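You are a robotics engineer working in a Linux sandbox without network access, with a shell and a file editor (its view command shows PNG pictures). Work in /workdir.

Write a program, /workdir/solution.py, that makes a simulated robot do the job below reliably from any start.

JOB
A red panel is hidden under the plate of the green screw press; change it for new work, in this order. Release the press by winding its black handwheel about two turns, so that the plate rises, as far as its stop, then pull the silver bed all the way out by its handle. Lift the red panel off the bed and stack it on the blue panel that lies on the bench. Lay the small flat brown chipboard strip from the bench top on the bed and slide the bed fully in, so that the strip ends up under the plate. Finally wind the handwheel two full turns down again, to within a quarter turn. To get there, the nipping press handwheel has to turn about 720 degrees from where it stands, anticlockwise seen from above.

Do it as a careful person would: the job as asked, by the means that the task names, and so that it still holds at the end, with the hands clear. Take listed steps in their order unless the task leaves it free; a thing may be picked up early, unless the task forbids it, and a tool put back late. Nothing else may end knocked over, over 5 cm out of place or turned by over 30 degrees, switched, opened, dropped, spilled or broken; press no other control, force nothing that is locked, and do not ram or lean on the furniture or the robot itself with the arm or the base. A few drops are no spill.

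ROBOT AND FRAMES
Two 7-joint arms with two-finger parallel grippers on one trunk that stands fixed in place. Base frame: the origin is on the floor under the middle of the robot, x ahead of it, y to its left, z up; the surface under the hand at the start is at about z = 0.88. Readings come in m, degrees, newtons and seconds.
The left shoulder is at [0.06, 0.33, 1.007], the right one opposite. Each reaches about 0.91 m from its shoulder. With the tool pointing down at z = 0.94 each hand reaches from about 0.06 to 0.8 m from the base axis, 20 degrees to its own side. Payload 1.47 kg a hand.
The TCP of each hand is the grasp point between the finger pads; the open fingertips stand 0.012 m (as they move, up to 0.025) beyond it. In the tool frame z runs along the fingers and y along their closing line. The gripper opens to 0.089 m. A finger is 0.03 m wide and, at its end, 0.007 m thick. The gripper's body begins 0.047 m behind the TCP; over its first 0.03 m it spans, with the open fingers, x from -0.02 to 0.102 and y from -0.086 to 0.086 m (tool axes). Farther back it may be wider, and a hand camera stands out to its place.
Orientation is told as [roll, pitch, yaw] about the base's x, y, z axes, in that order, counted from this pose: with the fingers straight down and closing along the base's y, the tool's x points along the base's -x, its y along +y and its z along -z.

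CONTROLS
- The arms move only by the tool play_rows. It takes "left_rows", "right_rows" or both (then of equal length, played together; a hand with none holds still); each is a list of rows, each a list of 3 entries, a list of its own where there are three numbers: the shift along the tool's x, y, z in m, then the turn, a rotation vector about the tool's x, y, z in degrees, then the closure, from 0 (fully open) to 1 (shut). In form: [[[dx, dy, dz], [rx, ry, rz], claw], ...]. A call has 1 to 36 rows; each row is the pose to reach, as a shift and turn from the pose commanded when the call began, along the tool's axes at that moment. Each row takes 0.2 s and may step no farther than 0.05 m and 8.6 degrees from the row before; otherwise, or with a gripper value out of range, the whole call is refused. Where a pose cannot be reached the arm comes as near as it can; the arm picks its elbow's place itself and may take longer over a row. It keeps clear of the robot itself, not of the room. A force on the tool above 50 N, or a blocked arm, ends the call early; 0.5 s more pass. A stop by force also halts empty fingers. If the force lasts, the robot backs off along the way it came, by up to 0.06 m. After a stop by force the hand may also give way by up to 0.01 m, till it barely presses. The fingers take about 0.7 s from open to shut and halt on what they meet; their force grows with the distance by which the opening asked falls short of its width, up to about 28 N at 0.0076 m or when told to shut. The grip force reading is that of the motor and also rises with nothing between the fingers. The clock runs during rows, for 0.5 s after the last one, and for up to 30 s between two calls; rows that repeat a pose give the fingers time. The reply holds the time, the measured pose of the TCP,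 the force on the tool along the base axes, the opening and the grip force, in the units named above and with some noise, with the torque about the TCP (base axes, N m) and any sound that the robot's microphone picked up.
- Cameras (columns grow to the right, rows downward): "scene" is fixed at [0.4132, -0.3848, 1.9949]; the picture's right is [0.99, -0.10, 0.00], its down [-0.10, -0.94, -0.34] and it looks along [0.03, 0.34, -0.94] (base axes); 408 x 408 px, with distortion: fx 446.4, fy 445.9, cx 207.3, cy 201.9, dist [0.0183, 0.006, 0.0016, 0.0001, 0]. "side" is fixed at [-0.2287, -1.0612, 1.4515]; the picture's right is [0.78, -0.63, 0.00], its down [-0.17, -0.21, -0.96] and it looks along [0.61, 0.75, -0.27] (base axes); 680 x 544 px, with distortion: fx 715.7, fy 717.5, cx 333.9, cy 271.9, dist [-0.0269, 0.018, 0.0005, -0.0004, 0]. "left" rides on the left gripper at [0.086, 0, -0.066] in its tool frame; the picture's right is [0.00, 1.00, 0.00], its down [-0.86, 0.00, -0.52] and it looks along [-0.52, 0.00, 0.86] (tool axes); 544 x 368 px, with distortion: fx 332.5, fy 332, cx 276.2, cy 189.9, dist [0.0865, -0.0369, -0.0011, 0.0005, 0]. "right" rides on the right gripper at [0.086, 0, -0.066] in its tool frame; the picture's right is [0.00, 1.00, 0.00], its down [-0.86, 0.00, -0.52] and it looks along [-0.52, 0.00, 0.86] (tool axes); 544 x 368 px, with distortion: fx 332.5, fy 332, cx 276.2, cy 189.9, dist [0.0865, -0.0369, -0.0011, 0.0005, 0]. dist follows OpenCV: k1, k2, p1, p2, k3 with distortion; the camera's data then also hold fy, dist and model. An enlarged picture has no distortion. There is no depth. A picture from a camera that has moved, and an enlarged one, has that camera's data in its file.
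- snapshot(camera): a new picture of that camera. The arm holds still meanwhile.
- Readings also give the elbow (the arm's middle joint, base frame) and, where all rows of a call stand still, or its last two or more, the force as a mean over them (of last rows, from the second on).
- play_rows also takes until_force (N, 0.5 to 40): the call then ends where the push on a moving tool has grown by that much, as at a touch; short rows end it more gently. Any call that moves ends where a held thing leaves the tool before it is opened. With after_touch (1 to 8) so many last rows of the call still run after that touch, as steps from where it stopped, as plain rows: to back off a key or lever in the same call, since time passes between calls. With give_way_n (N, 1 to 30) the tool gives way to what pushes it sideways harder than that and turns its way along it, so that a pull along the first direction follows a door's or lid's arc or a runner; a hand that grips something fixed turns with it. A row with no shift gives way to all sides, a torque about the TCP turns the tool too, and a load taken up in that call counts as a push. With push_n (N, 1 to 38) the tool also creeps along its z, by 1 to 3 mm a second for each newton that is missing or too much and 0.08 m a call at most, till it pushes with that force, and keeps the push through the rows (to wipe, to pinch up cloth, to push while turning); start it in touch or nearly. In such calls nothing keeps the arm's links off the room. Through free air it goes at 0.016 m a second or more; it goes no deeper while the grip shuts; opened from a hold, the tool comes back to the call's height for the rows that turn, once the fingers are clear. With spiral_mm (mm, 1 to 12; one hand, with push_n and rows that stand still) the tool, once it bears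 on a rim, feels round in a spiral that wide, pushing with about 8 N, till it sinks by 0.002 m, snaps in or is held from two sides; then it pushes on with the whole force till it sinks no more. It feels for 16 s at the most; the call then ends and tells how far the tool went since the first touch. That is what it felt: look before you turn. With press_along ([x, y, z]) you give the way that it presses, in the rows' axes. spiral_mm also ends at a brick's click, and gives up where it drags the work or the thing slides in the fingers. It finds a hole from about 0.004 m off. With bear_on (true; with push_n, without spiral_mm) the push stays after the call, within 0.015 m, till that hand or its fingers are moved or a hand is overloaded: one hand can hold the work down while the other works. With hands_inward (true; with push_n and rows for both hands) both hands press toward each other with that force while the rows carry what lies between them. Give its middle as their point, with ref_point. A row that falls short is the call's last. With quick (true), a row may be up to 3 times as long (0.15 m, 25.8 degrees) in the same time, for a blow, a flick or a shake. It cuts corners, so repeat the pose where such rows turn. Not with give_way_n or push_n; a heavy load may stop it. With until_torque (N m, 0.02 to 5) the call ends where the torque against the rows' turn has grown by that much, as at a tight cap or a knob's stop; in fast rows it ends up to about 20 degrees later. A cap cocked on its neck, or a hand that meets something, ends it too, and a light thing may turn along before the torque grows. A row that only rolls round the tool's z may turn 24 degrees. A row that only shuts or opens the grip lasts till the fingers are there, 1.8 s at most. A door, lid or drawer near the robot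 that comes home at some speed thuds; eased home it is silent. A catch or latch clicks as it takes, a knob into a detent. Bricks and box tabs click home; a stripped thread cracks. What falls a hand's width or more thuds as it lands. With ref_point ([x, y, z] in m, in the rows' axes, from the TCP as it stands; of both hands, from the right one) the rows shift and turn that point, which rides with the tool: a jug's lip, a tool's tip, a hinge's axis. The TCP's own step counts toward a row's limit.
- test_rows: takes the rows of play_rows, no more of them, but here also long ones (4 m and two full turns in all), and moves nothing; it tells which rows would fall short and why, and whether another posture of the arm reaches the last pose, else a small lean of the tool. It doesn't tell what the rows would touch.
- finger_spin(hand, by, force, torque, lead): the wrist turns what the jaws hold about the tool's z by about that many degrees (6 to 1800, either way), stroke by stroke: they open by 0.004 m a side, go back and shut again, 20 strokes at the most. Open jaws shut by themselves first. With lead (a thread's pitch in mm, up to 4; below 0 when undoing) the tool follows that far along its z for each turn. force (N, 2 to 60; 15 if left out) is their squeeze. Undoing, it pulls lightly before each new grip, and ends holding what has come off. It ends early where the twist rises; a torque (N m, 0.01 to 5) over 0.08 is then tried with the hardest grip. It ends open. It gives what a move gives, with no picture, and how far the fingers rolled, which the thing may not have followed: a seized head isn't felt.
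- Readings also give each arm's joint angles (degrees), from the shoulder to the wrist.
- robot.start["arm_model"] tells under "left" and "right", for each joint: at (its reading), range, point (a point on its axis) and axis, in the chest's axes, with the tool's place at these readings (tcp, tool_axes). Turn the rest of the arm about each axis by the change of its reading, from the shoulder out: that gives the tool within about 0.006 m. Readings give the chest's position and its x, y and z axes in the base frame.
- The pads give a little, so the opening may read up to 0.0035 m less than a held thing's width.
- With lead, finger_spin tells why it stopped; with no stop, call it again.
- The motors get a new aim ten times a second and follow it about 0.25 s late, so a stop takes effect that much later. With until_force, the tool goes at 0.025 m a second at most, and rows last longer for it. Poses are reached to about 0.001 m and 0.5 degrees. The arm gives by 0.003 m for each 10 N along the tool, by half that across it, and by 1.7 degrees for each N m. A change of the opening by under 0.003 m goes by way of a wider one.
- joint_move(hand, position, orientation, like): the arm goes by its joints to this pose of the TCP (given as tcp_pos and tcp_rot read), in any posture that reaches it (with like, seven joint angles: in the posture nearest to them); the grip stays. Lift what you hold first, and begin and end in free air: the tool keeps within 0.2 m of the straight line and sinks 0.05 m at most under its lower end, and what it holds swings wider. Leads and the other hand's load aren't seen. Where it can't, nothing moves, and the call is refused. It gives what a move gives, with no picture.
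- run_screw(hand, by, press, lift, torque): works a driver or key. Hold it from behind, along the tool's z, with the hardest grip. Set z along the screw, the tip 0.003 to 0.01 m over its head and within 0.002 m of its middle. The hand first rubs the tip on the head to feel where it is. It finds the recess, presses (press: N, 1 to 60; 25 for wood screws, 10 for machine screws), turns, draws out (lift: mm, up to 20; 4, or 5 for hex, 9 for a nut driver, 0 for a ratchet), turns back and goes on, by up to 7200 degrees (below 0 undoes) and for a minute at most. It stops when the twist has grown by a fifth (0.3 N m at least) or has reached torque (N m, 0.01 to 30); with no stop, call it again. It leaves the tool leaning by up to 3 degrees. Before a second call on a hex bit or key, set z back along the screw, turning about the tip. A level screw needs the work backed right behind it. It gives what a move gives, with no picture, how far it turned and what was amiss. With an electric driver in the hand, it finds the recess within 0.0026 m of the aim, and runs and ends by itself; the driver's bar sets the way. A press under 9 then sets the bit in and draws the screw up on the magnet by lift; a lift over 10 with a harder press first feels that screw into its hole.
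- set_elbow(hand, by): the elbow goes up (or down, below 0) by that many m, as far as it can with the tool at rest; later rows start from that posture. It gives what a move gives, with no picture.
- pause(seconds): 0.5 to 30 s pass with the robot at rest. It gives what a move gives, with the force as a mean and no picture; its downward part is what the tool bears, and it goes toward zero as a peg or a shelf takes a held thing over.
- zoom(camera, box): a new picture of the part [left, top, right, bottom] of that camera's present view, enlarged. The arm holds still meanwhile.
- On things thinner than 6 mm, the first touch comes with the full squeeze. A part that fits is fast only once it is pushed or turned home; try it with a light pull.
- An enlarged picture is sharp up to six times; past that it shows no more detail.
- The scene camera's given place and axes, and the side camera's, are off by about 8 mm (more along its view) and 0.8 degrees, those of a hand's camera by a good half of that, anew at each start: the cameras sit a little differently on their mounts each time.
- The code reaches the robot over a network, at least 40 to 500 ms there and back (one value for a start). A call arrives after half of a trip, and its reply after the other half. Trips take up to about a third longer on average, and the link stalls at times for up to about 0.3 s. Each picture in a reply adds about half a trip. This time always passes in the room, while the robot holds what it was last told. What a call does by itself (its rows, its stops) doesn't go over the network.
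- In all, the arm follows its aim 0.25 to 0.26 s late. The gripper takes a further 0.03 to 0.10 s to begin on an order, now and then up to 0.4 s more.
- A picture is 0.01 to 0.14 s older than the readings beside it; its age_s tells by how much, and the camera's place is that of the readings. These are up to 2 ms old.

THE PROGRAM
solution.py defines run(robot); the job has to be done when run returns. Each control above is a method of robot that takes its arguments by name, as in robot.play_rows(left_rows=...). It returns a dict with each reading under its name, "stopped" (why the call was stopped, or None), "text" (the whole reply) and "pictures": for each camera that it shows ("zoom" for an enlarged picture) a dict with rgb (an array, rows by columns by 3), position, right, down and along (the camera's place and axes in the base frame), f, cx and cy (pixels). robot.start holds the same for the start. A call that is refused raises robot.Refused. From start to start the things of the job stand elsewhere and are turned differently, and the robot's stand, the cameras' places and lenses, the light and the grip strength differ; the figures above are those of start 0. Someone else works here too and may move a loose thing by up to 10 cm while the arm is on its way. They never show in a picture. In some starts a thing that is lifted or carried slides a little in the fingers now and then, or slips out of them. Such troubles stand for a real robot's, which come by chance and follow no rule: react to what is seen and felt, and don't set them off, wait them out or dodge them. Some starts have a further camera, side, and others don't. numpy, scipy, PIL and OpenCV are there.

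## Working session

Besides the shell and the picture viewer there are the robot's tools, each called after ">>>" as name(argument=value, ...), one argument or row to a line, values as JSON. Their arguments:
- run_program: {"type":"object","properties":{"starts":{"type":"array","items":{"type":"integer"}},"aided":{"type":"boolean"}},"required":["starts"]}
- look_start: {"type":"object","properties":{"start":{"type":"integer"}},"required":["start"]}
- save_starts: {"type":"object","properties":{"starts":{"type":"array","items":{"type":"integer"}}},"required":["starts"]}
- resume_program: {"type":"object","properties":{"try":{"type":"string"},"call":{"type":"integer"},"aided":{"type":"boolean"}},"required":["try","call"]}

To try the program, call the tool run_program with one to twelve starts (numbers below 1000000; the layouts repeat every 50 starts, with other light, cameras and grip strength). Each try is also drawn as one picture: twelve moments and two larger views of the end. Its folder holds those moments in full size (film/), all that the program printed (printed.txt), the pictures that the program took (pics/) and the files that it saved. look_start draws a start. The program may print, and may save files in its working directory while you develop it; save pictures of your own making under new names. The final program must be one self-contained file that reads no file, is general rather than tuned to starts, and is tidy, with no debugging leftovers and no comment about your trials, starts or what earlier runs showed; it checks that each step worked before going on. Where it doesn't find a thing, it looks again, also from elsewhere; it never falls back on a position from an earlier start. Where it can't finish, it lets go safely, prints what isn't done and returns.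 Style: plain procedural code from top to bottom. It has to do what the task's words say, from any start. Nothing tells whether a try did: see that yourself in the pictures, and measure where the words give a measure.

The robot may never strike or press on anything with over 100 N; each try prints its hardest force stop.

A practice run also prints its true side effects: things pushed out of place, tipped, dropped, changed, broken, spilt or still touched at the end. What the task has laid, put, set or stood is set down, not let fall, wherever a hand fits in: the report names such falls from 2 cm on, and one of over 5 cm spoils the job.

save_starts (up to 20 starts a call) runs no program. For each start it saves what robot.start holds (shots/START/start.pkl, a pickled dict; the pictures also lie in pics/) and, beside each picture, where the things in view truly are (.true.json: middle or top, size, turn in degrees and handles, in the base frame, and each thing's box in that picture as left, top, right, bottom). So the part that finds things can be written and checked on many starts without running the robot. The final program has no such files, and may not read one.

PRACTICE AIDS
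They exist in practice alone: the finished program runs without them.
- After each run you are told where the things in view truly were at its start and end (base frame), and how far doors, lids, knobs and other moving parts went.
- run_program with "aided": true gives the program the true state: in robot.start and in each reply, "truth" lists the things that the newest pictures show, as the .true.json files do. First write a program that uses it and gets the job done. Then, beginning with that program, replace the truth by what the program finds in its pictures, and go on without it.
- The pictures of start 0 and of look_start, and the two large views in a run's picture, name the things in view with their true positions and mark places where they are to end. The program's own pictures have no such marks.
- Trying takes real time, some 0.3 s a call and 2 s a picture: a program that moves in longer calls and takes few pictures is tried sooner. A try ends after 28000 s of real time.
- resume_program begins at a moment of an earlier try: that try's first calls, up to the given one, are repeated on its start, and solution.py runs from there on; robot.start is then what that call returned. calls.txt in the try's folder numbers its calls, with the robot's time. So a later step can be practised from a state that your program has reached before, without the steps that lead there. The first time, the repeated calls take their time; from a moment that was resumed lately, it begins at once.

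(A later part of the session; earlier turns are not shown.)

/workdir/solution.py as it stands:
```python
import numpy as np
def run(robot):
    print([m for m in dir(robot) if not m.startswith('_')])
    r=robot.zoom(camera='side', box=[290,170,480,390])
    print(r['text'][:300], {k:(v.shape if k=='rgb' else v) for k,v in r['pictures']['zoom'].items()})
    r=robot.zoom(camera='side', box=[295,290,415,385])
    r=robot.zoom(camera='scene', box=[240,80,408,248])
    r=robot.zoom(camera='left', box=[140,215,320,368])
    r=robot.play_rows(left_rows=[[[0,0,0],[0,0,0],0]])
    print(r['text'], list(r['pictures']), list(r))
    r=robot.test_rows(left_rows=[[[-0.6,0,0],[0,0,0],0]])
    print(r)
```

View /workdir/v/a.png

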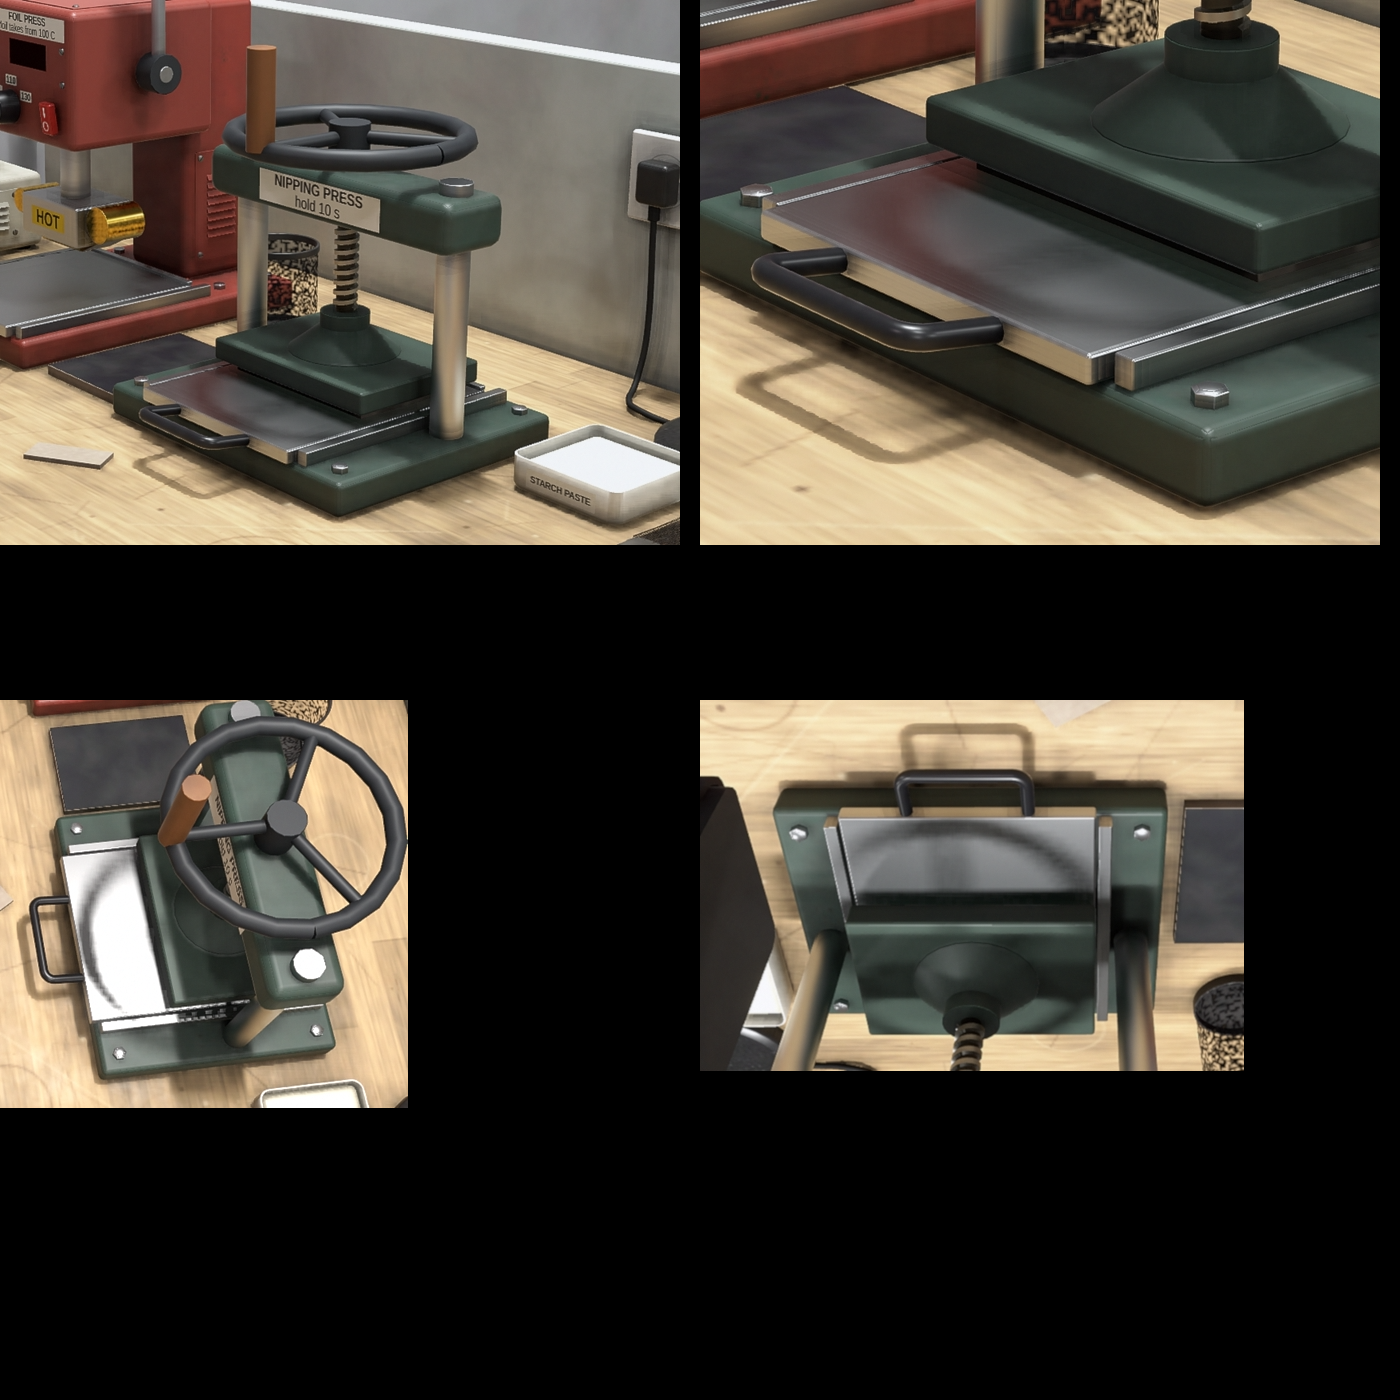

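```bash
cd /workdir
cat > lib0.py <<'E'
import numpy as np
from scipy.spatial.transform import Rotation as Rot
DOWN=np.diag([-1.,1.,-1.])
S={}
def rot(roll=0,pitch=0,yaw=0):
    return Rot.from_euler('xyz',[roll,pitch,yaw],degrees=True).as_matrix()@DOWN
def rz(a): return Rot.from_euler('z',a,degrees=True).as_matrix()
def meas(h):
    r=S['r']; return np.array(r[h+'_tcp_pos']), rot(*r[h+'_tcp_rot'])
def init(robot):
    S['robot']=robot; S['r']=robot.start
    S['cmd']={h:meas(h) for h in('left','right')}
    S['claw']={h:float(np.clip(1-S['r'][h+'_gripper_width']/0.089,0,1)) for h in('left','right')}
def sync():
    for h in('left','right'): S['cmd'][h]=meas(h)
def show(tag,hs=('left','right')):
    r=S['r']
    for h in hs:
        print(f"{tag} t={r['time']} {h[0]} p={r[h+'_tcp_pos']} r={r[h+'_tcp_rot']} F={r[h+'_wrist_force']} T={r[h+'_wrist_torque']} w={r[h+'_gripper_width']} g={r[h+'_grasp_force']} q={[int(x) for x in r[h+'_joint angles']]}", r['stopped'] or '')
def extra():
    for l in S['r']['text'].split('\n'):
        if not l.startswith(('left_','right_','time','chest')) and 'joints allow' not in l: print('    >',l)
def play(paths,claws={},**kw):
    n=max(len(p) for p in paths.values())
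    for i in range(0,n,36):
        a={}
        for h,p in paths.items():
            p0,R0=S['cmd'][h]; c=claws.get(h,S['claw'][h]); S['claw'][h]=c
            a[h+'_rows']=[[list(R0.T@(q-p0)),list(Rot.from_matrix(R0.T@R).as_rotvec(degrees=True)),c] for q,R in p[i:i+36]]
        r=S['r']=S['robot'].play_rows(**a,**kw)
        extra()
        for h,p in paths.items():
            S['cmd'][h]=p[i:i+36][-1]
            if r['stopped'] or np.linalg.norm(meas(h)[0]-S['cmd'][h][0])>0.01: S['cmd'][h]=meas(h)
        if r['stopped']: break
    return r
def line(a,b,n):
    v=Rot.from_matrix(a[1].T@b[1]).as_rotvec()
    return [(a[0]+(b[0]-a[0])*k/n, a[1]@Rot.from_rotvec(v*k/n).as_matrix()) for k in range(1,n+1)]
def go(goals,step=0.04,turn=8,claws={},**kw):
    n=1
    for h,g in goals.items():
        c=S['cmd'][h]
        n=max(n,int(np.ceil(np.linalg.norm(g[0]-c[0])/step)),int(np.ceil(np.degrees(Rot.from_matrix(c[1].T@g[1]).magnitude())/turn)))
    return play({h:line(S['cmd'][h],(np.array(g[0],float),g[1]),n) for h,g in goals.items()},claws,**kw)
def grip(h,c): return play({h:[S['cmd'][h]]},{h:c})
def project(pic,P):
    d=np.asarray(P)-pic['position']; z=d@pic['along']
    return np.array([pic['cx']+pic['f']*(d@pic['right'])/z, pic['cy']+pic['f']*(d@pic['down'])/z])
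def zoomat(cam,P,half):
    u,v=project(S['robot'].start['pictures'][cam] if cam in S['robot'].start.get('pictures',{}) else S['cams'][cam],P)
    return S['robot'].zoom(camera=cam,box=[int(u-half),int(v-half*.8),int(u+half),int(v+half*.8)])
def truth(name,r=None):
    return [t for t in (r or S['r']).get('truth',[]) if name in t['name']]
E
cat > e.py <<'E'
def run(robot):
    init(robot)
    P=np.array([0.42,-0.42,1.08])
    go({'right':(P,rot(0,0,45))}); show('a',['right']); print(S['r']['text'][-250:])
    zoomat('side',P+[0,0,.06],100)
    grip('right',1); show('b',['right'])
    zoomat('side',P+[0,0,.06],100)
    robot.snapshot(camera='right')
    go({'right':(P,rot(0,0,-45))}); show('a',['right'])
    zoomat('side',P+[0,0,.06],100)
    for c in (.75,.5,.25,0):
        grip('right',c); show(c,['right'])
E
cat lib0.py e.py > solution.py
cat > mont.py <<'E'
import sys,glob
from PIL import Image
# mont.py out cols width files...
out,cols,w=sys.argv[1],int(sys.argv[2]),int(sys.argv[3])
ims=[Image.open(f).convert('RGB') for f in sys.argv[4:]]
ims=[m.resize((w,int(m.height*w/m.width)),Image.LANCZOS) for m in ims]
rows=[ims[i:i+cols] for i in range(0,len(ims),cols)]
W=Image.new('RGB',(w*cols,sum(max(m.height for m in r) for r in rows)));y=0
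for r in rows:
    for i,m in enumerate(r): W.paste(m,(i*w,y))
    y+=max(m.height for m in r)
W.save(out)
E
```

```text
(no output)
```

>>> run_program(
  starts=[0],
)

```text
start 0: the program ran to its end; ended at 14 s after 11 calls; force stops 0; side effects: none; picture: runs/004_start0/film.png
truly, at the start (base frame, m): nipping press handwheel middle [0.783, 0.02, 1.146], turned to 719.6 degrees (shut 0.0, open 1080.0); nipping press bed middle [0.757, 0.02, 0.917], slid to 0.0 (shut 0.0, open 0.15); paper-faced lid panel middle [0.795, 0.02, 0.927], turned -90.0 degrees; paper-faced lid panel middle [0.372, -0.268, 0.885], turned -29.0 degrees; chipboard offcut middle [0.561, 0.107, 0.882], turned 32.0 degrees
truly, at the end (base frame, m): nipping press handwheel middle [0.783, 0.02, 1.146], turned to 719.6 degrees (shut 0.0, open 1080.0); nipping press bed middle [0.757, 0.02, 0.917], slid to 0.0 (shut 0.0, open 0.15); paper-faced lid panel middle [0.795, 0.02, 0.927], turned -90.0 degrees; paper-faced lid panel middle [0.372, -0.268, 0.885], turned -29.0 degrees; chipboard offcut middle [0.561, 0.107, 0.882], turned 32.0 degrees; sanding block middle [0.67, -0.42, 0.895], turned 0.0 degrees; empty tape core middle [0.645, -0.53, 0.889], turned -90.0 degrees; tape drawer middle [0.434, -0.418, 0.749], slid to 0.0 (shut 0.0, open 0.34); paste brush middle [0.73, -0.335, 0.888], turned 0.0 degrees; rubber stamp middle [0.77, -0.49, 0.919], turned -90.0 degrees; cardboard wedge tray middle [0.731, -0.65, 0.928], turned 180.0 degrees
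truly, parts that move: nipping press handwheel turns from 0 (shut) to 1080 (open) degrees: 719.6 at the start, 719.6 to 719.6 on the way, 719.6 at the end; nipping press bed slides from 0 (shut) to 150 (open) mm: 0 at the start, 0 to 0 on the way, 0 at the end; tape drawer slides from 0 (shut) to 340 (open) mm: 0 at the start, 0 to 0 on the way, 0 at the end
a t=3.4 r p=[0.4207, -0.4197, 1.0807] r=[0.0, -0.1, 44.8] F=[-0.2, 0.5, -0.2] T=[0.01, 0.04, 0.01] w=0.0888 g=0.1 q=[106, -87, -39, 110, -63, 134, -175] 
06.9, -87.3, -39.5, 110.4, -63.8, 134.9, -175.2]
right_elbow: [0.1771, -0.5988, 1.0574]
right joints allow a turn about the tool's z of: [360.0, -10.0]
chest position: [0.0, 0.0, 1.0068]
chest axes: [[1.0, 0.0, 0.0], [0.0, 1.0, 0.0], [0.0, 0.0, 1.0]]
b t=5.8 r p=[0.4206, -0.4184, 1.0799] r=[0.0, -0.1, 44.8] F=[-0.2, -0.3, -0.5] T=[0.01, 0.02, 0.0] w=0.0002 g=22.6 q=[106, -87, -39, 110, -63, 134, -175] 
a t=9.3 r p=[0.4206, -0.4197, 1.0804] r=[0.2, -0.1, -45.1] F=[-0.3, -0.5, -0.1] T=[0.04, -0.04, -0.01] w=0.0002 g=22.9 q=[93, -75, -47, 112, -55, 120, -93] 
0.75 t=10.6 r p=[0.4206, -0.4193, 1.0803] r=[0.0, 0.0, -44.9] F=[-0.9, -0.4, -0.4] T=[-0.04, 0.03, 0.0] w=0.0218 g=0.1 q=[93, -75, -47, 112, -55, 120, -93] 
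0.5 t=11.6 r p=[0.4206, -0.4193, 1.0803] r=[0.0, 0.0, -44.9] F=[-0.4, 1.0, 0.5] T=[0.02, 0.03, -0.02] w=0.0449 g=0.1 q=[93, -75, -47, 112, -55, 120, -93] 
0.25 t=12.8 r p=[0.4206, -0.4193, 1.0803] r=[0.0, 0.0, -44.9] F=[0.1, -1.4, 0.3] T=[0.01, 0.02, -0.03] w=0.0669 g=0.0 q=[93, -75, -47, 112, -55, 120, -93] 
0 t=13.8 r p=[0.4206, -0.4193, 1.0803] r=[0.0, 0.0, -44.9] F=[-0.3, 0.6, 0.4] T=[0.02, 0.0, 0.01] w=0.0886 g=0.1 q=[93, -75, -47, 112, -55, 120, -93]
```

```bash
cd /workdir; ls runs/004_start0/pics/*.png; python3 mont.py v/a.png 2 600 runs/004_start0/pics/00[1-9]*.png
```

```text
runs/004_start0/pics/000_left.png
runs/004_start0/pics/000_right.png
runs/004_start0/pics/000_scene.png
runs/004_start0/pics/000_side.png
runs/004_start0/pics/002_zoom.png
runs/004_start0/pics/005_zoom.png
runs/004_start0/pics/006_right.png
runs/004_start0/pics/008_zoom.png
```

View /workdir/v/a.png

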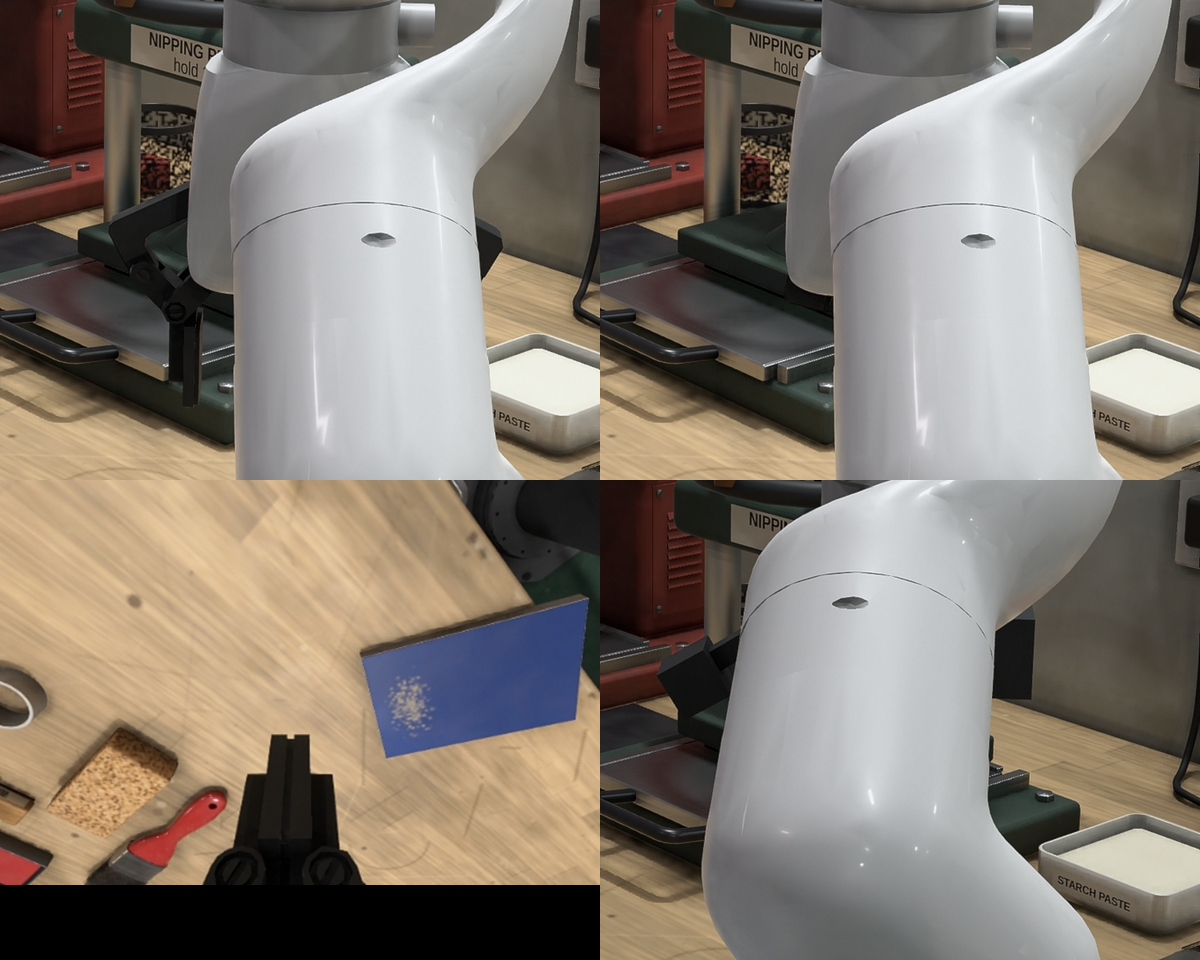

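```bash
cd /workdir; cat > kin.py <<'E'
import numpy as np,pickle
from scipy.spatial.transform import Rotation as Rot
def rodr(a,t):
    K=np.array([[0,-a[2],a[1]],[a[2],0,-a[0]],[-a[1],a[0],0]])
    return np.eye(3)+np.sin(t)*K+(1-np.cos(t))*K@K
def fk(m,q,chest=np.array([0,0,1.007])):
    R=np.eye(3);t=chest.copy();P=[];A=[]
    for p,a,q0,qi in zip(m['point'],m['axis'],m['at'],q):
        p=np.array(p);a=np.array(a)/np.linalg.norm(a)
        P.append(R@p+t);A.append(R@a)
        Q=rodr(a,np.radians(qi-q0)); t=t+R@(p-Q@p); R=R@Q
    return R@m['tcp']+t,R@np.array(m['tool_axes']).T,np.array(P),np.array(A)
def ik(m,p,R,q,n=60,qref=None):
    q=np.array(q,float);lo,hi=np.array(m['range']).T
    for i in range(n):
        pp,RR,P,A=fk(m,q)
        e=np.r_[p-pp,0.3*Rot.from_matrix(R@RR.T).as_rotvec()]
        if np.linalg.norm(e)<2e-4 and (qref is None or i>15):break
        J=np.vstack([np.cross(A,pp-P).T,0.3*A.T])
        Ji=J.T@np.linalg.inv(J@J.T+1e-4*np.eye(6))
        d=np.degrees(Ji@e)
        if qref is not None: d+=0.2*(np.eye(7)-Ji@J)@(np.array(qref)-q)
        d*=min(1,15/max(np.abs(d).max(),1e-9)); q=np.clip(q+d,lo+2,hi-2)
    return q,np.linalg.norm(e)
if __name__=='__main__':
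    M=pickle.load(open('shots/0/start.pkl','rb'))['arm_model']
    np.set_printoptions(precision=3,suppress=True)
    for h in M:
        p,R,P,A=fk(M[h],[0]*7);print(h,p,'\n',R,'\n',np.c_[P,A])
    print(fk(M['right'],[106.9,-87.3,-39.5,110.4,-63.8,134.9,-175.2])[:3])
E
python3 kin.py
cat > e.py <<'E'
def run(robot):
    init(robot)
    go({'left':([0.40,0.16,1.30],rot())})
    R=np.array([[0,0,1.],[1,0,0],[0,1,0]]).T
    print(np.linalg.det(R))
    go({'right':([0.40,-0.05,1.20],rot(0,0,0))})
    go({'right':([0.45,0.0,1.12],rot(0,-90,0))}); show('a')
    go({'right':([0.53,0.0,1.12],rot(0,-90,0))}); show('a')
    grip('right',1)
    go({'left':([0.45,0.10,1.26],rot(0,0,-45))}); show('a')
    robot.snapshot(camera='left')
    robot.snapshot(camera='side')
    go({'right':([0.53,0.0,1.12],Rot.from_euler('x',-80,degrees=True).as_matrix()@rot(0,-90,0))}); show('a')
    robot.snapshot(camera='left')
    robot.snapshot(camera='side')
E
cat lib0.py e.py > solution.py
```

```text
left [-0.041  0.33   1.889] 
 [[-1.  0.  0.]
 [-0. -1. -0.]
 [ 0. -0.  1.]] 
 [[ 0.06   0.33   1.007  0.     0.    -1.   ]
 [ 0.06   0.33   1.007 -0.     1.     0.   ]
 [ 0.06   0.33   1.3   -0.     0.    -1.   ]
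 [ 0.113  0.33   1.3   -0.     1.    -0.   ]
 [ 0.035  0.33   1.642  0.     0.    -1.   ]
 [ 0.035  0.33   1.642 -0.     1.     0.   ]
 [-0.041  0.33   1.739 -0.     0.    -1.   ]]
right [-0.041 -0.33   1.889] 
 [[-1.  0.  0.]
 [-0. -1. -0.]
 [ 0. -0.  1.]] 
 [[ 0.06  -0.33   1.007  0.     0.     1.   ]
 [ 0.06  -0.33   1.007 -0.     1.     0.   ]
 [ 0.06  -0.33   1.3    0.    -0.     1.   ]
 [ 0.113 -0.33   1.3   -0.     1.     0.   ]
 [ 0.035 -0.33   1.642  0.    -0.     1.   ]
 [ 0.035 -0.33   1.642 -0.     1.     0.   ]
 [-0.041 -0.33   1.739  0.    -0.     1.   ]]
(array([ 0.42 , -0.419,  1.081]), array([[-0.71 , -0.704,  0.   ],
       [-0.704,  0.71 ,  0.   ],
       [-0.   , -0.   , -1.   ]]), array([[ 0.06 , -0.33 ,  1.007],
       [ 0.06 , -0.33 ,  1.007],
       [ 0.145, -0.61 ,  1.021],
       [ 0.176, -0.598,  1.061],
       [ 0.371, -0.477,  1.327],
       [ 0.371, -0.477,  1.327],
       [ 0.42 , -0.419,  1.23 ]]))
```

>>> run_program(
  starts=[0],
  aided=true,
)

```text
start 0: the program ran to its end; ended at 14 s after 11 calls; force stops 0; side effects: none; picture: runs/005_start0/film.png
truly, at the start (base frame, m): nipping press handwheel middle [0.783, 0.02, 1.146], turned to 719.6 degrees (shut 0.0, open 1080.0); nipping press bed middle [0.757, 0.02, 0.917], slid to 0.0 (shut 0.0, open 0.15); paper-faced lid panel middle [0.795, 0.02, 0.927], turned -90.0 degrees; paper-faced lid panel middle [0.372, -0.268, 0.885], turned -29.0 degrees; chipboard offcut middle [0.561, 0.107, 0.882], turned 32.0 degrees
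truly, at the end (base frame, m): nipping press handwheel middle [0.783, 0.02, 1.146], turned to 719.6 degrees (shut 0.0, open 1080.0); nipping press bed middle [0.757, 0.02, 0.917], slid to 0.0 (shut 0.0, open 0.15); paper-faced lid panel middle [0.795, 0.02, 0.927], turned -90.0 degrees; paper-faced lid panel middle [0.372, -0.268, 0.885], turned -29.0 degrees; chipboard offcut middle [0.561, 0.107, 0.882], turned 32.0 degrees; nipping press platen middle [0.795, 0.02, 0.955], slid to 0.018 (shut 0.0, open 0.027); paper-faced lid panel middle [0.746, 0.24, 0.885], turned 0.0 degrees; panels drawer middle [0.434, 0.117, 0.749], slid to 0.0 (shut 0.0, open 0.34); foil press switch middle [0.733, 0.385, 1.108], turned to -8.0 degrees (shut -8.0, open 8.0); foil press lever middle [0.83, 0.333, 1.26], turned to -0.0 degrees (shut 0.0, open 60.0)
truly, parts that move: nipping press handwheel turns from 0 (shut) to 1080 (open) degrees: 719.6 at the start, 719.6 to 719.6 on the way, 719.6 at the end; nipping press bed slides from 0 (shut) to 150 (open) mm: 0 at the start, 0 to 0 on the way, 0 at the end; foil press switch turns from -8 (shut) to 8 (open) degrees: -8 at the start, -8 to -8 on the way, -8 at the end; nipping press platen slides from 0 (shut) to 27 (open) mm: 18 at the start, 18 to 18 on the way, 18 at the end; panels drawer slides from 0 (shut) to 340 (open) mm: 0 at the start, 0 to 0 on the way, 0 at the end; foil press lever turns from 0 (shut) to 60 (open) degrees: -0 at the start, -0 to -0 on the way, -0 at the end
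1.0
a t=5.9 l p=[0.4, 0.1597, 1.2987] r=[0.0, 0.0, 0.0] F=[0.0, -0.5, -0.4] T=[-0.04, 0.0, 0.01] w=0.0887 g=0.1 q=[30, 0, -3, 58, 0, 121, -153] 
a t=5.9 r p=[0.4504, 0.0001, 1.1202] r=[12.6, -89.8, -12.7] F=[-0.5, 0.5, 0.0] T=[0.0, 0.05, 0.02] w=0.0888 g=0.0 q=[25, -16, 33, 138, -103, 59, -49] 
a t=7.2 l p=[0.3999, 0.1597, 1.2987] r=[0.0, 0.0, 0.0] F=[-0.2, -0.1, 0.0] T=[0.0, -0.03, -0.01] w=0.0887 g=0.1 q=[30, 0, -3, 58, 0, 121, -153] 
a t=7.2 r p=[0.5298, -0.0013, 1.1207] r=[-8.9, -89.9, 8.6] F=[0.8, -0.1, 0.7] T=[-0.01, 0.0, -0.01] w=0.0888 g=0.0 q=[20, -5, 29, 129, -113, 56, -47] 
a t=10.7 l p=[0.4493, 0.1003, 1.2601] r=[0.0, -0.2, -45.1] F=[0.1, -0.1, 0.0] T=[0.04, -0.05, 0.02] w=0.0887 g=0.0 q=[-19, 27, 88, 52, -32, 122, -175] 
a t=10.7 r p=[0.5293, -0.0017, 1.1203] r=[5.9, -89.8, -5.8] F=[-1.5, 0.1, 0.3] T=[0.02, 0.01, 0.03] w=0.0 g=23.1 q=[20, -5, 29, 129, -113, 56, -47] 
a t=13.8 l p=[0.4496, 0.0998, 1.2598] r=[0.0, -0.1, -45.1] F=[0.9, 0.6, -0.1] T=[0.04, 0.0, 0.0] w=0.0887 g=0.1 q=[-19, 27, 88, 52, -32, 122, -175] 
a t=13.8 r p=[0.5303, -0.0005, 1.1199] r=[-90.1, -9.9, 90.1] F=[-0.7, -0.4, -0.9] T=[-0.03, 0.02, 0.02] w=0.0 g=22.1 q=[18, -5, 30, 129, -114, 56, -126]
```

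```bash
cd /workdir; d=$(ls -d runs/* | tail -1); python3 mont.py v/a.png 2 640 $d/pics/0[0-9][1-9]*.png $d/pics/0[1-9]0*.png 2>/dev/null || python3 mont.py v/a.png 2 640 $d/pics/0[0-9][1-9]*.png; ls $d/pics/*.png
```

```text
runs/005_start0/pics/000_left.png
runs/005_start0/pics/000_right.png
runs/005_start0/pics/000_scene.png
runs/005_start0/pics/000_side.png
runs/005_start0/pics/008_left.png
runs/005_start0/pics/009_side.png
runs/005_start0/pics/012_left.png
runs/005_start0/pics/013_side.png
```

View /workdir/v/a.png

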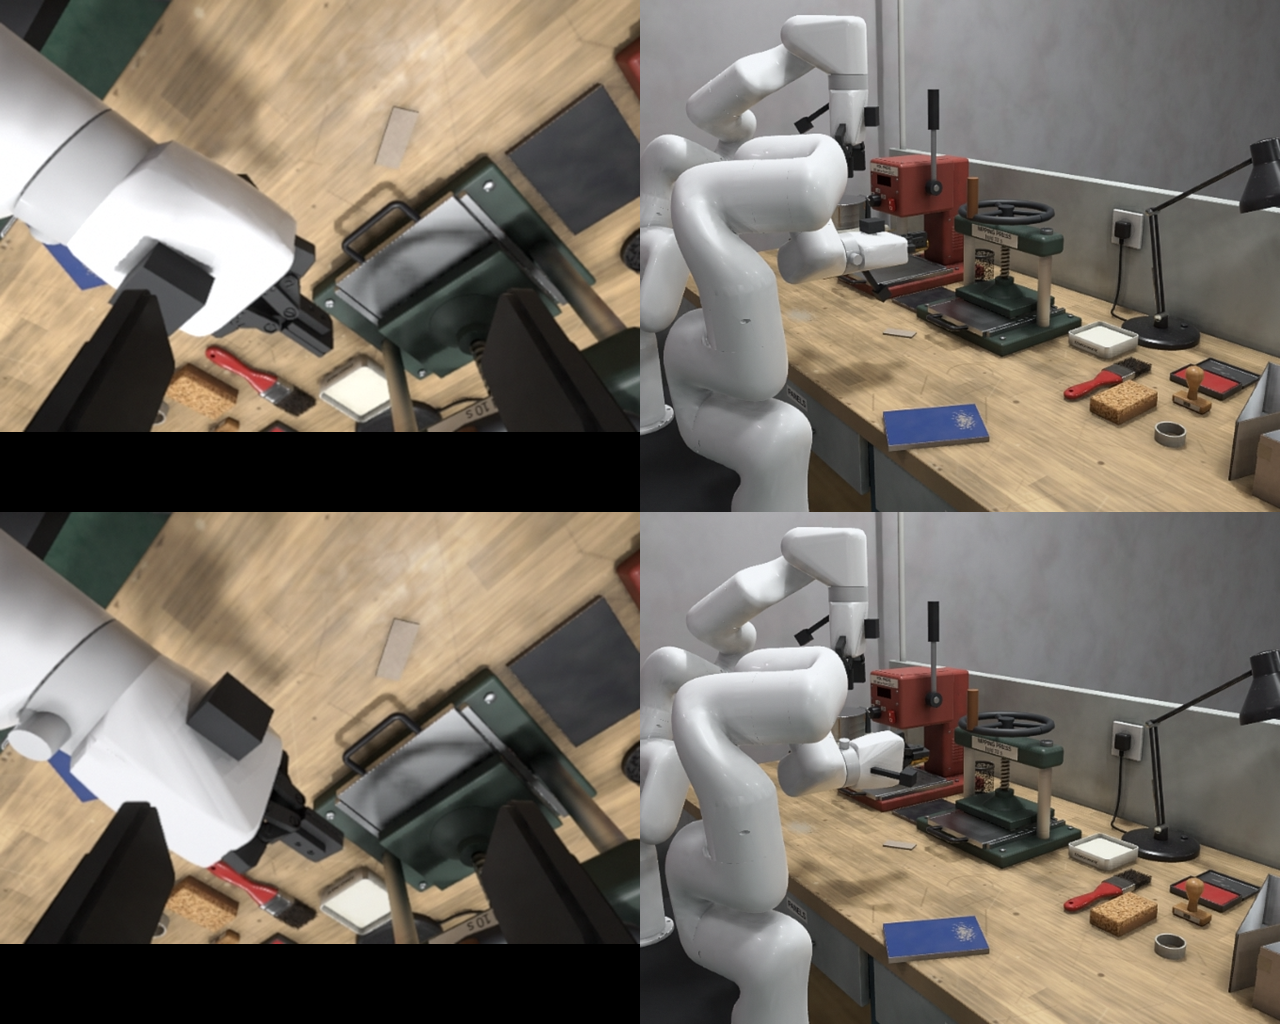

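```bash
cd /workdir
cat > e.py <<'E'
import time
def rim(C,phi,back=0):
    h=np.radians(phi+25); z=np.array([np.cos(h),np.sin(h),0]); x=np.array([-np.sin(h),np.cos(h),0])
    a=np.radians(phi)
    return C-0.1*np.array([np.cos(a),np.sin(a),0])-z*(0.005+back), np.c_[x,np.cross(z,x),z]
def run(robot):
    init(robot)
    C=np.array(truth('handwheel')[0]['pivot'])
    go({'left':([0.33,0.36,1.30],rot())})
    go({'right':(rim(C,0,0.2)[0]+[0,0,.05],rim(C,0)[1])},claws={'right':.5}); show('pre',['right'])
    go({'right':rim(C,-30,0.06)}); show('pre',['right'])
    for k in range(10):
        t=time.time()
        go({'right':rim(C,-30)},step=0.02,until_force=10); 
        grip('right',1); show('grip',['right'])
        if k in(0,9):
            for j in range(6):
                play({'right':[rim(C,-30+12*j+a) for a in (6,12)]}); show('  turn',['right'])
        else:
            play({'right':[rim(C,a) for a in np.linspace(-30,42,13)[1:]]}); show('  turn',['right'])
        if k==0: robot.snapshot(camera='side')
        if k==9:
            play({'right':[rim(C,a) for a in np.linspace(42,54,13)[1:]]},until_force=15); show('  stop',['right'])
        grip('right',.5)
        play({'right':[rim(C,42,b) for b in (.03,.06)]+[rim(C,a,.06) for a in np.linspace(42,-30,10)[1:]]})
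        if k in (0,4,9):
            r=robot.snapshot(camera='scene'); print(truth('handwheel',r))
        print('real',time.time()-t)
E
cat lib0.py e.py > solution.py
```

```text
(no output)
```

>>> run_program(
  starts=[0],
  aided=true,
)

```text
start 0: the program crashed; ended at 81 s after 41 calls; force stops 1, the hardest at 50 N; side effects: press screw is still touched; picture: runs/006_start0/film.png
truly, at the start (base frame, m): nipping press handwheel middle [0.783, 0.02, 1.146], turned to 719.6 degrees (shut 0.0, open 1080.0); nipping press bed middle [0.757, 0.02, 0.917], slid to 0.0 (shut 0.0, open 0.15); paper-faced lid panel middle [0.795, 0.02, 0.927], turned -90.0 degrees; paper-faced lid panel middle [0.372, -0.268, 0.885], turned -29.0 degrees; chipboard offcut middle [0.561, 0.107, 0.882], turned 32.0 degrees
truly, at the end (base frame, m): nipping press handwheel middle [0.783, 0.022, 1.146], turned to 372.2 degrees (shut 0.0, open 1080.0); nipping press bed middle [0.757, 0.02, 0.917], slid to 0.0 (shut 0.0, open 0.15); paper-faced lid panel middle [0.795, 0.02, 0.927], turned -90.0 degrees; paper-faced lid panel middle [0.372, -0.268, 0.885], turned -29.0 degrees; chipboard offcut middle [0.561, 0.107, 0.882], turned 32.0 degrees; nipping press platen middle [0.795, 0.02, 0.963], slid to 0.0093 (shut 0.0, open 0.027); paper-faced lid panel middle [0.746, 0.24, 0.885], turned 0.0 degrees; foil press switch middle [0.733, 0.385, 1.108], turned to -8.0 degrees (shut -8.0, open 8.0); foil press lever middle [0.83, 0.333, 1.26], turned to -0.0 degrees (shut 0.0, open 60.0); brush pot middle [0.92, 0.25, 0.929], turned -90.0 degrees; starch paste tub middle [0.86, -0.22, 0.895], turned -90.0 degrees; foil press dial middle [0.728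, 0.462, 1.108], turned to -60.0 degrees (shut -60.0, open 60.0); hot foil head middle [0.795, 0.424, 1.008], slid to -0.0 (shut 0.0, open 0.04); desk lamp plug middle [1.086, -0.09, 1.08], turned -90.0 degrees
truly, parts that move: nipping press handwheel turns from 0 (shut) to 1080 (open) degrees: 719.6 at the start, 372.2 to 719.6 on the way, 372.2 at the end; nipping press bed slides from 0 (shut) to 150 (open) mm: 0 at the start, 0 to 0 on the way, 0 at the end; foil press switch turns from -8 (shut) to 8 (open) degrees: -8 at the start, -8 to -8 on the way, -8 at the end; nipping press platen slides from 0 (shut) to 27 (open) mm: 18 at the start, 9.3 to 18 on the way, 9.3 at the end; foil press lever turns from 0 (shut) to 60 (open) degrees: -0 at the start, -0 to -0 on the way, -0 at the end; foil press dial turns from -60 (shut) to 60 (open) degrees: -60 at the start, -60 to -60 on the way, -60 at the end; hot foil head slides from 0 (shut) to 40 (open) mm: -0 at the start, -0 to -0 on the way, -0 at the end; foil press bed slides from 0 (shut) to 150 (open) mm: 0 at the start, 0 to 0 on the way, 0 at the end

  turn t=56.5 r p=[0.7126, -0.051, 1.142] r=[89.7, 0.2, -22.7] F=[-1.6, 1.9, 0.3] T=[-0.1, 0.18, 0.03] w=0.0183 g=28.3 q=[-2, 57, 11, 44, -94, -61, -12] 
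real 19.402592420578003
grip t=65.7 r p=[0.6971, 0.0689, 1.1422] r=[89.9, 0.0, -94.8] F=[-1.0, -1.7, 0.1] T=[0.1, 0.0, 0.0] w=0.0181 g=27.9 q=[48, 64, 12, 29, 76, -59, -175] 
  turn t=69.0 r p=[0.7122, -0.0518, 1.1418] r=[89.8, 0.1, -22.7] F=[0.6, 1.8, 0.3] T=[-0.14, 0.16, -0.02] w=0.0181 g=28.2 q=[-5, 58, 20, 45, -101, -59, -12] 
[{'name': 'nipping press handwheel', 'centre': [0.784, 0.026, 1.146], 'handles': [[0.706, 0.065, 1.192]], 'moves': 'turns', 'axis': [0.0, 0.0, -1.0], 'pivot': [0.795, 0.02, 1.142], 'now': 387.1, 'shut_open': [0.0, 1080.0]}]
real 18.717549562454224
    > stopped in row 4 (right hand): the force on the tool changed by as much as was asked; the commanded pose now lies on the row's line, as far along as the tool got
grip t=77.7 r p=[0.6725, 0.0781, 1.1423] r=[90.1, -0.1, -94.0] F=[-3.4, 3.3, 0.1] T=[-0.03, 0.04, -0.02] w=0.0 g=16.6 q=[44, 56, 22, 48, 65, -65, -166] 
    > stops so far: 1, the hardest at 50 N
    > stopped in row 7 (right hand): the force on the tool passed its limit at 50 N (the readings are from after the stop); the commanded pose is now the measured one
  turn t=79.5 r p=[0.659, 0.0463, 1.1409] r=[89.7, 0.4, -62.0] F=[-7.4, -0.3, 0.6] T=[-0.04, 0.0, 0.04] w=0.0 g=21.9 q=[12, 26, 31, 110, 16, -47, -114] stopped in row 7 (right hand): the force on the tool passed its limit at 50 N (the readings are from after the stop); the commanded pose is now the measured one
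    > stops so far: 1, the hardest at 50 N
Traceback (most recent call last):
  File "solution.py", line 79, in run
    play({'right':[rim(C,42,b) for b in (.03,.06)]+[rim(C,a,.06) for a in np.linspace(42,-30,10)[1:]]})
    ~~~~^^^^^^^^^^^^^^^^^^^^^^^^^^^^^^^^^^^^^^^^^^^^^^^^^^^^^^^^^^^^^^^^^^^^^^^^^^^^^^^^^^^^^^^^^^^^^^^
  File "solution.py", line 30, in play
    r=S['r']=S['robot'].play_rows(**a,**kw)
             ~~~~~~~~~~~~~~~~~~~~^^^^^^^^^^
Refused: row 1 steps farther than a row can; nothing moved
```

```bash
cd /workdir; d=$(ls -d runs/* | tail -1); cut -c1-200 $d/printed.txt | sed 's/ r=\[[^]]*\]//' | head -32; wc -l $d/calls.txt
```

```text
pre t=6.2 r p=[0.5094, -0.0676, 1.194] F=[0.0, -0.3, -0.2] T=[-0.02, 0.01, 0.0] w=0.0445 g=0.1 q=[39, -14, -1, 148, 19, -45, -104] 
pre t=8.2 r p=[0.6441, 0.0748, 1.1421] F=[0.5, 0.0, -0.3] T=[0.05, 0.0, 0.0] w=0.0445 g=0.1 q=[53, 49, 3, 61, 76, -63, -157] 
    > right hand out of reach, approached as far as the arm can: row 4 (row 4: joint 7 at its end (1 is at the shoulder); short by 0.006 m and 0.0 degrees)
grip t=12.3 r p=[0.6972, 0.0688, 1.142] F=[-1.1, -2.0, 0.0] T=[0.15, -0.18, -0.01] w=0.0179 g=27.7 q=[50, 65, 1, 28, 86, -56, -175] 
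  turn t=13.6 r p=[0.6899, 0.0485, 1.1421] F=[1.8, 2.4, -0.2] T=[0.01, -0.04, 0.15] w=0.0179 g=28.0 q=[54, 37, -12, 86, 58, -45, -129] 
  turn t=14.7 r p=[0.6862, 0.0279, 1.142] F=[2.5, 1.1, 0.1] T=[0.06, -0.19, -0.13] w=0.0179 g=28.3 q=[43, 27, -7, 104, 26, -44, -105] 
  turn t=15.7 r p=[0.6863, 0.0065, 1.1421] F=[2.9, -0.1, 0.1] T=[-0.14, 0.18, -0.07] w=0.0179 g=27.9 q=[27, 24, -1, 110, -7, -45, -84] 
  turn t=16.7 r p=[0.6914, -0.0145, 1.1419] F=[1.7, 0.0, 0.3] T=[-0.03, -0.05, 0.06] w=0.0179 g=28.2 q=[11, 27, 3, 103, -40, -48, -61] 
  turn t=17.8 r p=[0.7, -0.034, 1.142] F=[0.3, 2.5, 1.2] T=[-0.06, 0.23, 0.02] w=0.0179 g=28.0 q=[2, 37, 5, 84, -67, -54, -40] 
  turn t=18.8 r p=[0.713, -0.0526, 1.1421] F=[-3.7, 0.1, 2.2] T=[-0.09, 0.0, 0.08] w=0.0179 g=28.0 q=[0, 58, 3, 42, -88, -64, -11] 
[{'name': 'nipping press handwheel', 'centre': [0.79, 0.008, 1.146], 'handles': [[0.757, -0.073, 1.192]], 'moves': 'turns', 'axis': [0.0, 0.0, -1.0], 'pivot': [0.795, 0.02, 1.142], 'now': 652.3, 'shut
real 26.658472776412964
grip t=27.4 r p=[0.6964, 0.0688, 1.142] F=[-0.3, -0.6, -0.5] T=[0.03, -0.07, 0.04] w=0.0181 g=28.1 q=[49, 64, 6, 30, 81, -58, -173] 
  turn t=30.6 r p=[0.7107, -0.0504, 1.142] F=[-3.8, 0.8, -0.3] T=[0.1, -0.01, 0.17] w=0.0181 g=27.6 q=[-3, 58, 15, 43, -98, -61, -11] 
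real 17.632297039031982
grip t=39.8 r p=[0.6979, 0.0692, 1.1417] F=[0.7, 0.8, 2.1] T=[-0.07, 0.09, -0.07] w=0.018 g=28.3 q=[49, 65, 8, 28, 79, -58, -175] 
  turn t=43.0 r p=[0.7118, -0.0512, 1.1421] F=[-2.7, -0.6, 2.5] T=[0.0, 0.18, 0.04] w=0.018 g=27.4 q=[-2, 57, 12, 44, -94, -61, -12] 
real 17.092131853103638
grip t=53.3 r p=[0.6984, 0.0691, 1.142] F=[-0.2, -1.7, 0.1] T=[0.15, 0.21, -0.03] w=0.0183 g=27.6 q=[50, 65, 4, 28, 83, -57, -175] 
  turn t=56.5 r p=[0.7126, -0.051, 1.142] F=[-1.6, 1.9, 0.3] T=[-0.1, 0.18, 0.03] w=0.0183 g=28.3 q=[-2, 57, 11, 44, -94, -61, -12] 
real 19.402592420578003
grip t=65.7 r p=[0.6971, 0.0689, 1.1422] F=[-1.0, -1.7, 0.1] T=[0.1, 0.0, 0.0] w=0.0181 g=27.9 q=[48, 64, 12, 29, 76, -59, -175] 
  turn t=69.0 r p=[0.7122, -0.0518, 1.1418] F=[0.6, 1.8, 0.3] T=[-0.14, 0.16, -0.02] w=0.0181 g=28.2 q=[-5, 58, 20, 45, -101, -59, -12] 
[{'name': 'nipping press handwheel', 'centre': [0.784, 0.026, 1.146], 'handles': [[0.706, 0.065, 1.192]], 'moves': 'turns', 'axis': [0.0, 0.0, -1.0], 'pivot': [0.795, 0.02, 1.142], 'now': 387.1, 'shut
real 18.717549562454224
    > stopped in row 4 (right hand): the force on the tool changed by as much as was asked; the commanded pose now lies on the row's line, as far along as the tool got
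grip t=77.7 r p=[0.6725, 0.0781, 1.1423] F=[-3.4, 3.3, 0.1] T=[-0.03, 0.04, -0.02] w=0.0 g=16.6 q=[44, 56, 22, 48, 65, -65, -166] 
    > stops so far: 1, the hardest at 50 N
    > stopped in row 7 (right hand): the force on the tool passed its limit at 50 N (the readings are from after the stop); the commanded pose is now the measured one
  turn t=79.5 r p=[0.659, 0.0463, 1.1409] F=[-7.4, -0.3, 0.6] T=[-0.04, 0.0, 0.04] w=0.0 g=21.9 q=[12, 26, 31, 110, 16, -47, -114] stopped in row 7 (right hand): the force on the 
    > stops so far: 1, the hardest at 50 N
Traceback (most recent call last):
40 runs/006_start0/calls.txt
```

```bash
cd /workdir
cat > e.py <<'E'
import time,pickle
def rim(C,phi,back=0):
    h=np.radians(25+.4*phi); z=np.array([np.cos(h),np.sin(h),0]); x=np.array([-np.sin(h),np.cos(h),0])
    a=np.radians(phi)
    return C-0.1*np.array([np.cos(a),np.sin(a),0])-z*(0.005+back), np.c_[x,np.cross(z,x),z]
LOG=[]
def snap(h,tag):
    r=S['robot'].snapshot(camera=h); LOG.append((tag,h,r['pictures'][h],meas(h),r.get('truth'))); return r
def survey(robot):
    for h in('left','right'): LOG.append(('start',h,robot.start['pictures'][h],meas(h),robot.start.get('truth')))
    for k,(p,(r,pi,y)) in enumerate([((0.36,0.28,1.28),(0,15,0)),((0.44,0.18,1.16),(0,10,70)),((0.50,0.17,1.34),(0,-22,-15))]):
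        go({'left':(p,rot(r,pi,y)),'right':(np.array(p)*[1,-1,1],rot(-r,pi,-y))}); show(k)
        snap('left',f's{k}');snap('right',f's{k}')
def run(robot):
    init(robot)
    C=np.array(truth('handwheel')[0]['pivot'])
    survey(robot)
    go({'left':(C+[-0.27,0.22,0.21],rot(0,-20,-35)),'right':(rim(C,0,0.15)[0]+[0,0,.05],rim(C,0)[1])},claws={'right':.5}); show('pre')
    go({'right':rim(C,-38,0.05)}); show('pre',['right'])
    for k in range(14):
        t=time.time()
        r=snap('left',f'w{k}'); w=truth('handwheel',r)[0]; now=w['now']; peg=(720-now+180)%360-180
        print(now,w['pivot'],S['r']['time'])
        if now<1: break
        a0=-38
        if abs(peg-a0)<34: a0=peg-34 if peg>-12 else peg+34
        a1=min(46,a0+now-8)
        go({'right':rim(C,a0,0.05)}) if a0!=-38 else 0
        go({'right':rim(C,a0)},step=0.017)
        grip('right',.85); show('grip',['right'])
        if a1>a0: play({'right':[rim(C,a) for a in np.linspace(a0,a1,8)[1:]]}); show('  turn',['right'])
        if a1<30:
            play({'right':[rim(C,a) for a in np.linspace(a1,a1+20,15)[1:]]},until_force=8); show('  stop',['right'])
        p,R=S['cmd']['right']
        play({'right':[(p,R)]*2+[(p-R[:,2]*b,R) for b in (.025,.05)]+line((p-R[:,2]*.05,R),rim(C,a1,.05),2)+[rim(C,a,.05) for a in np.linspace(a1,-38,7)[1:]]},{'right':.5})
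        print('real',time.time()-t)
    pickle.dump(LOG,open('log.pkl','wb'))
E
cat lib0.py e.py > solution.py
```

```text
(no output)
```

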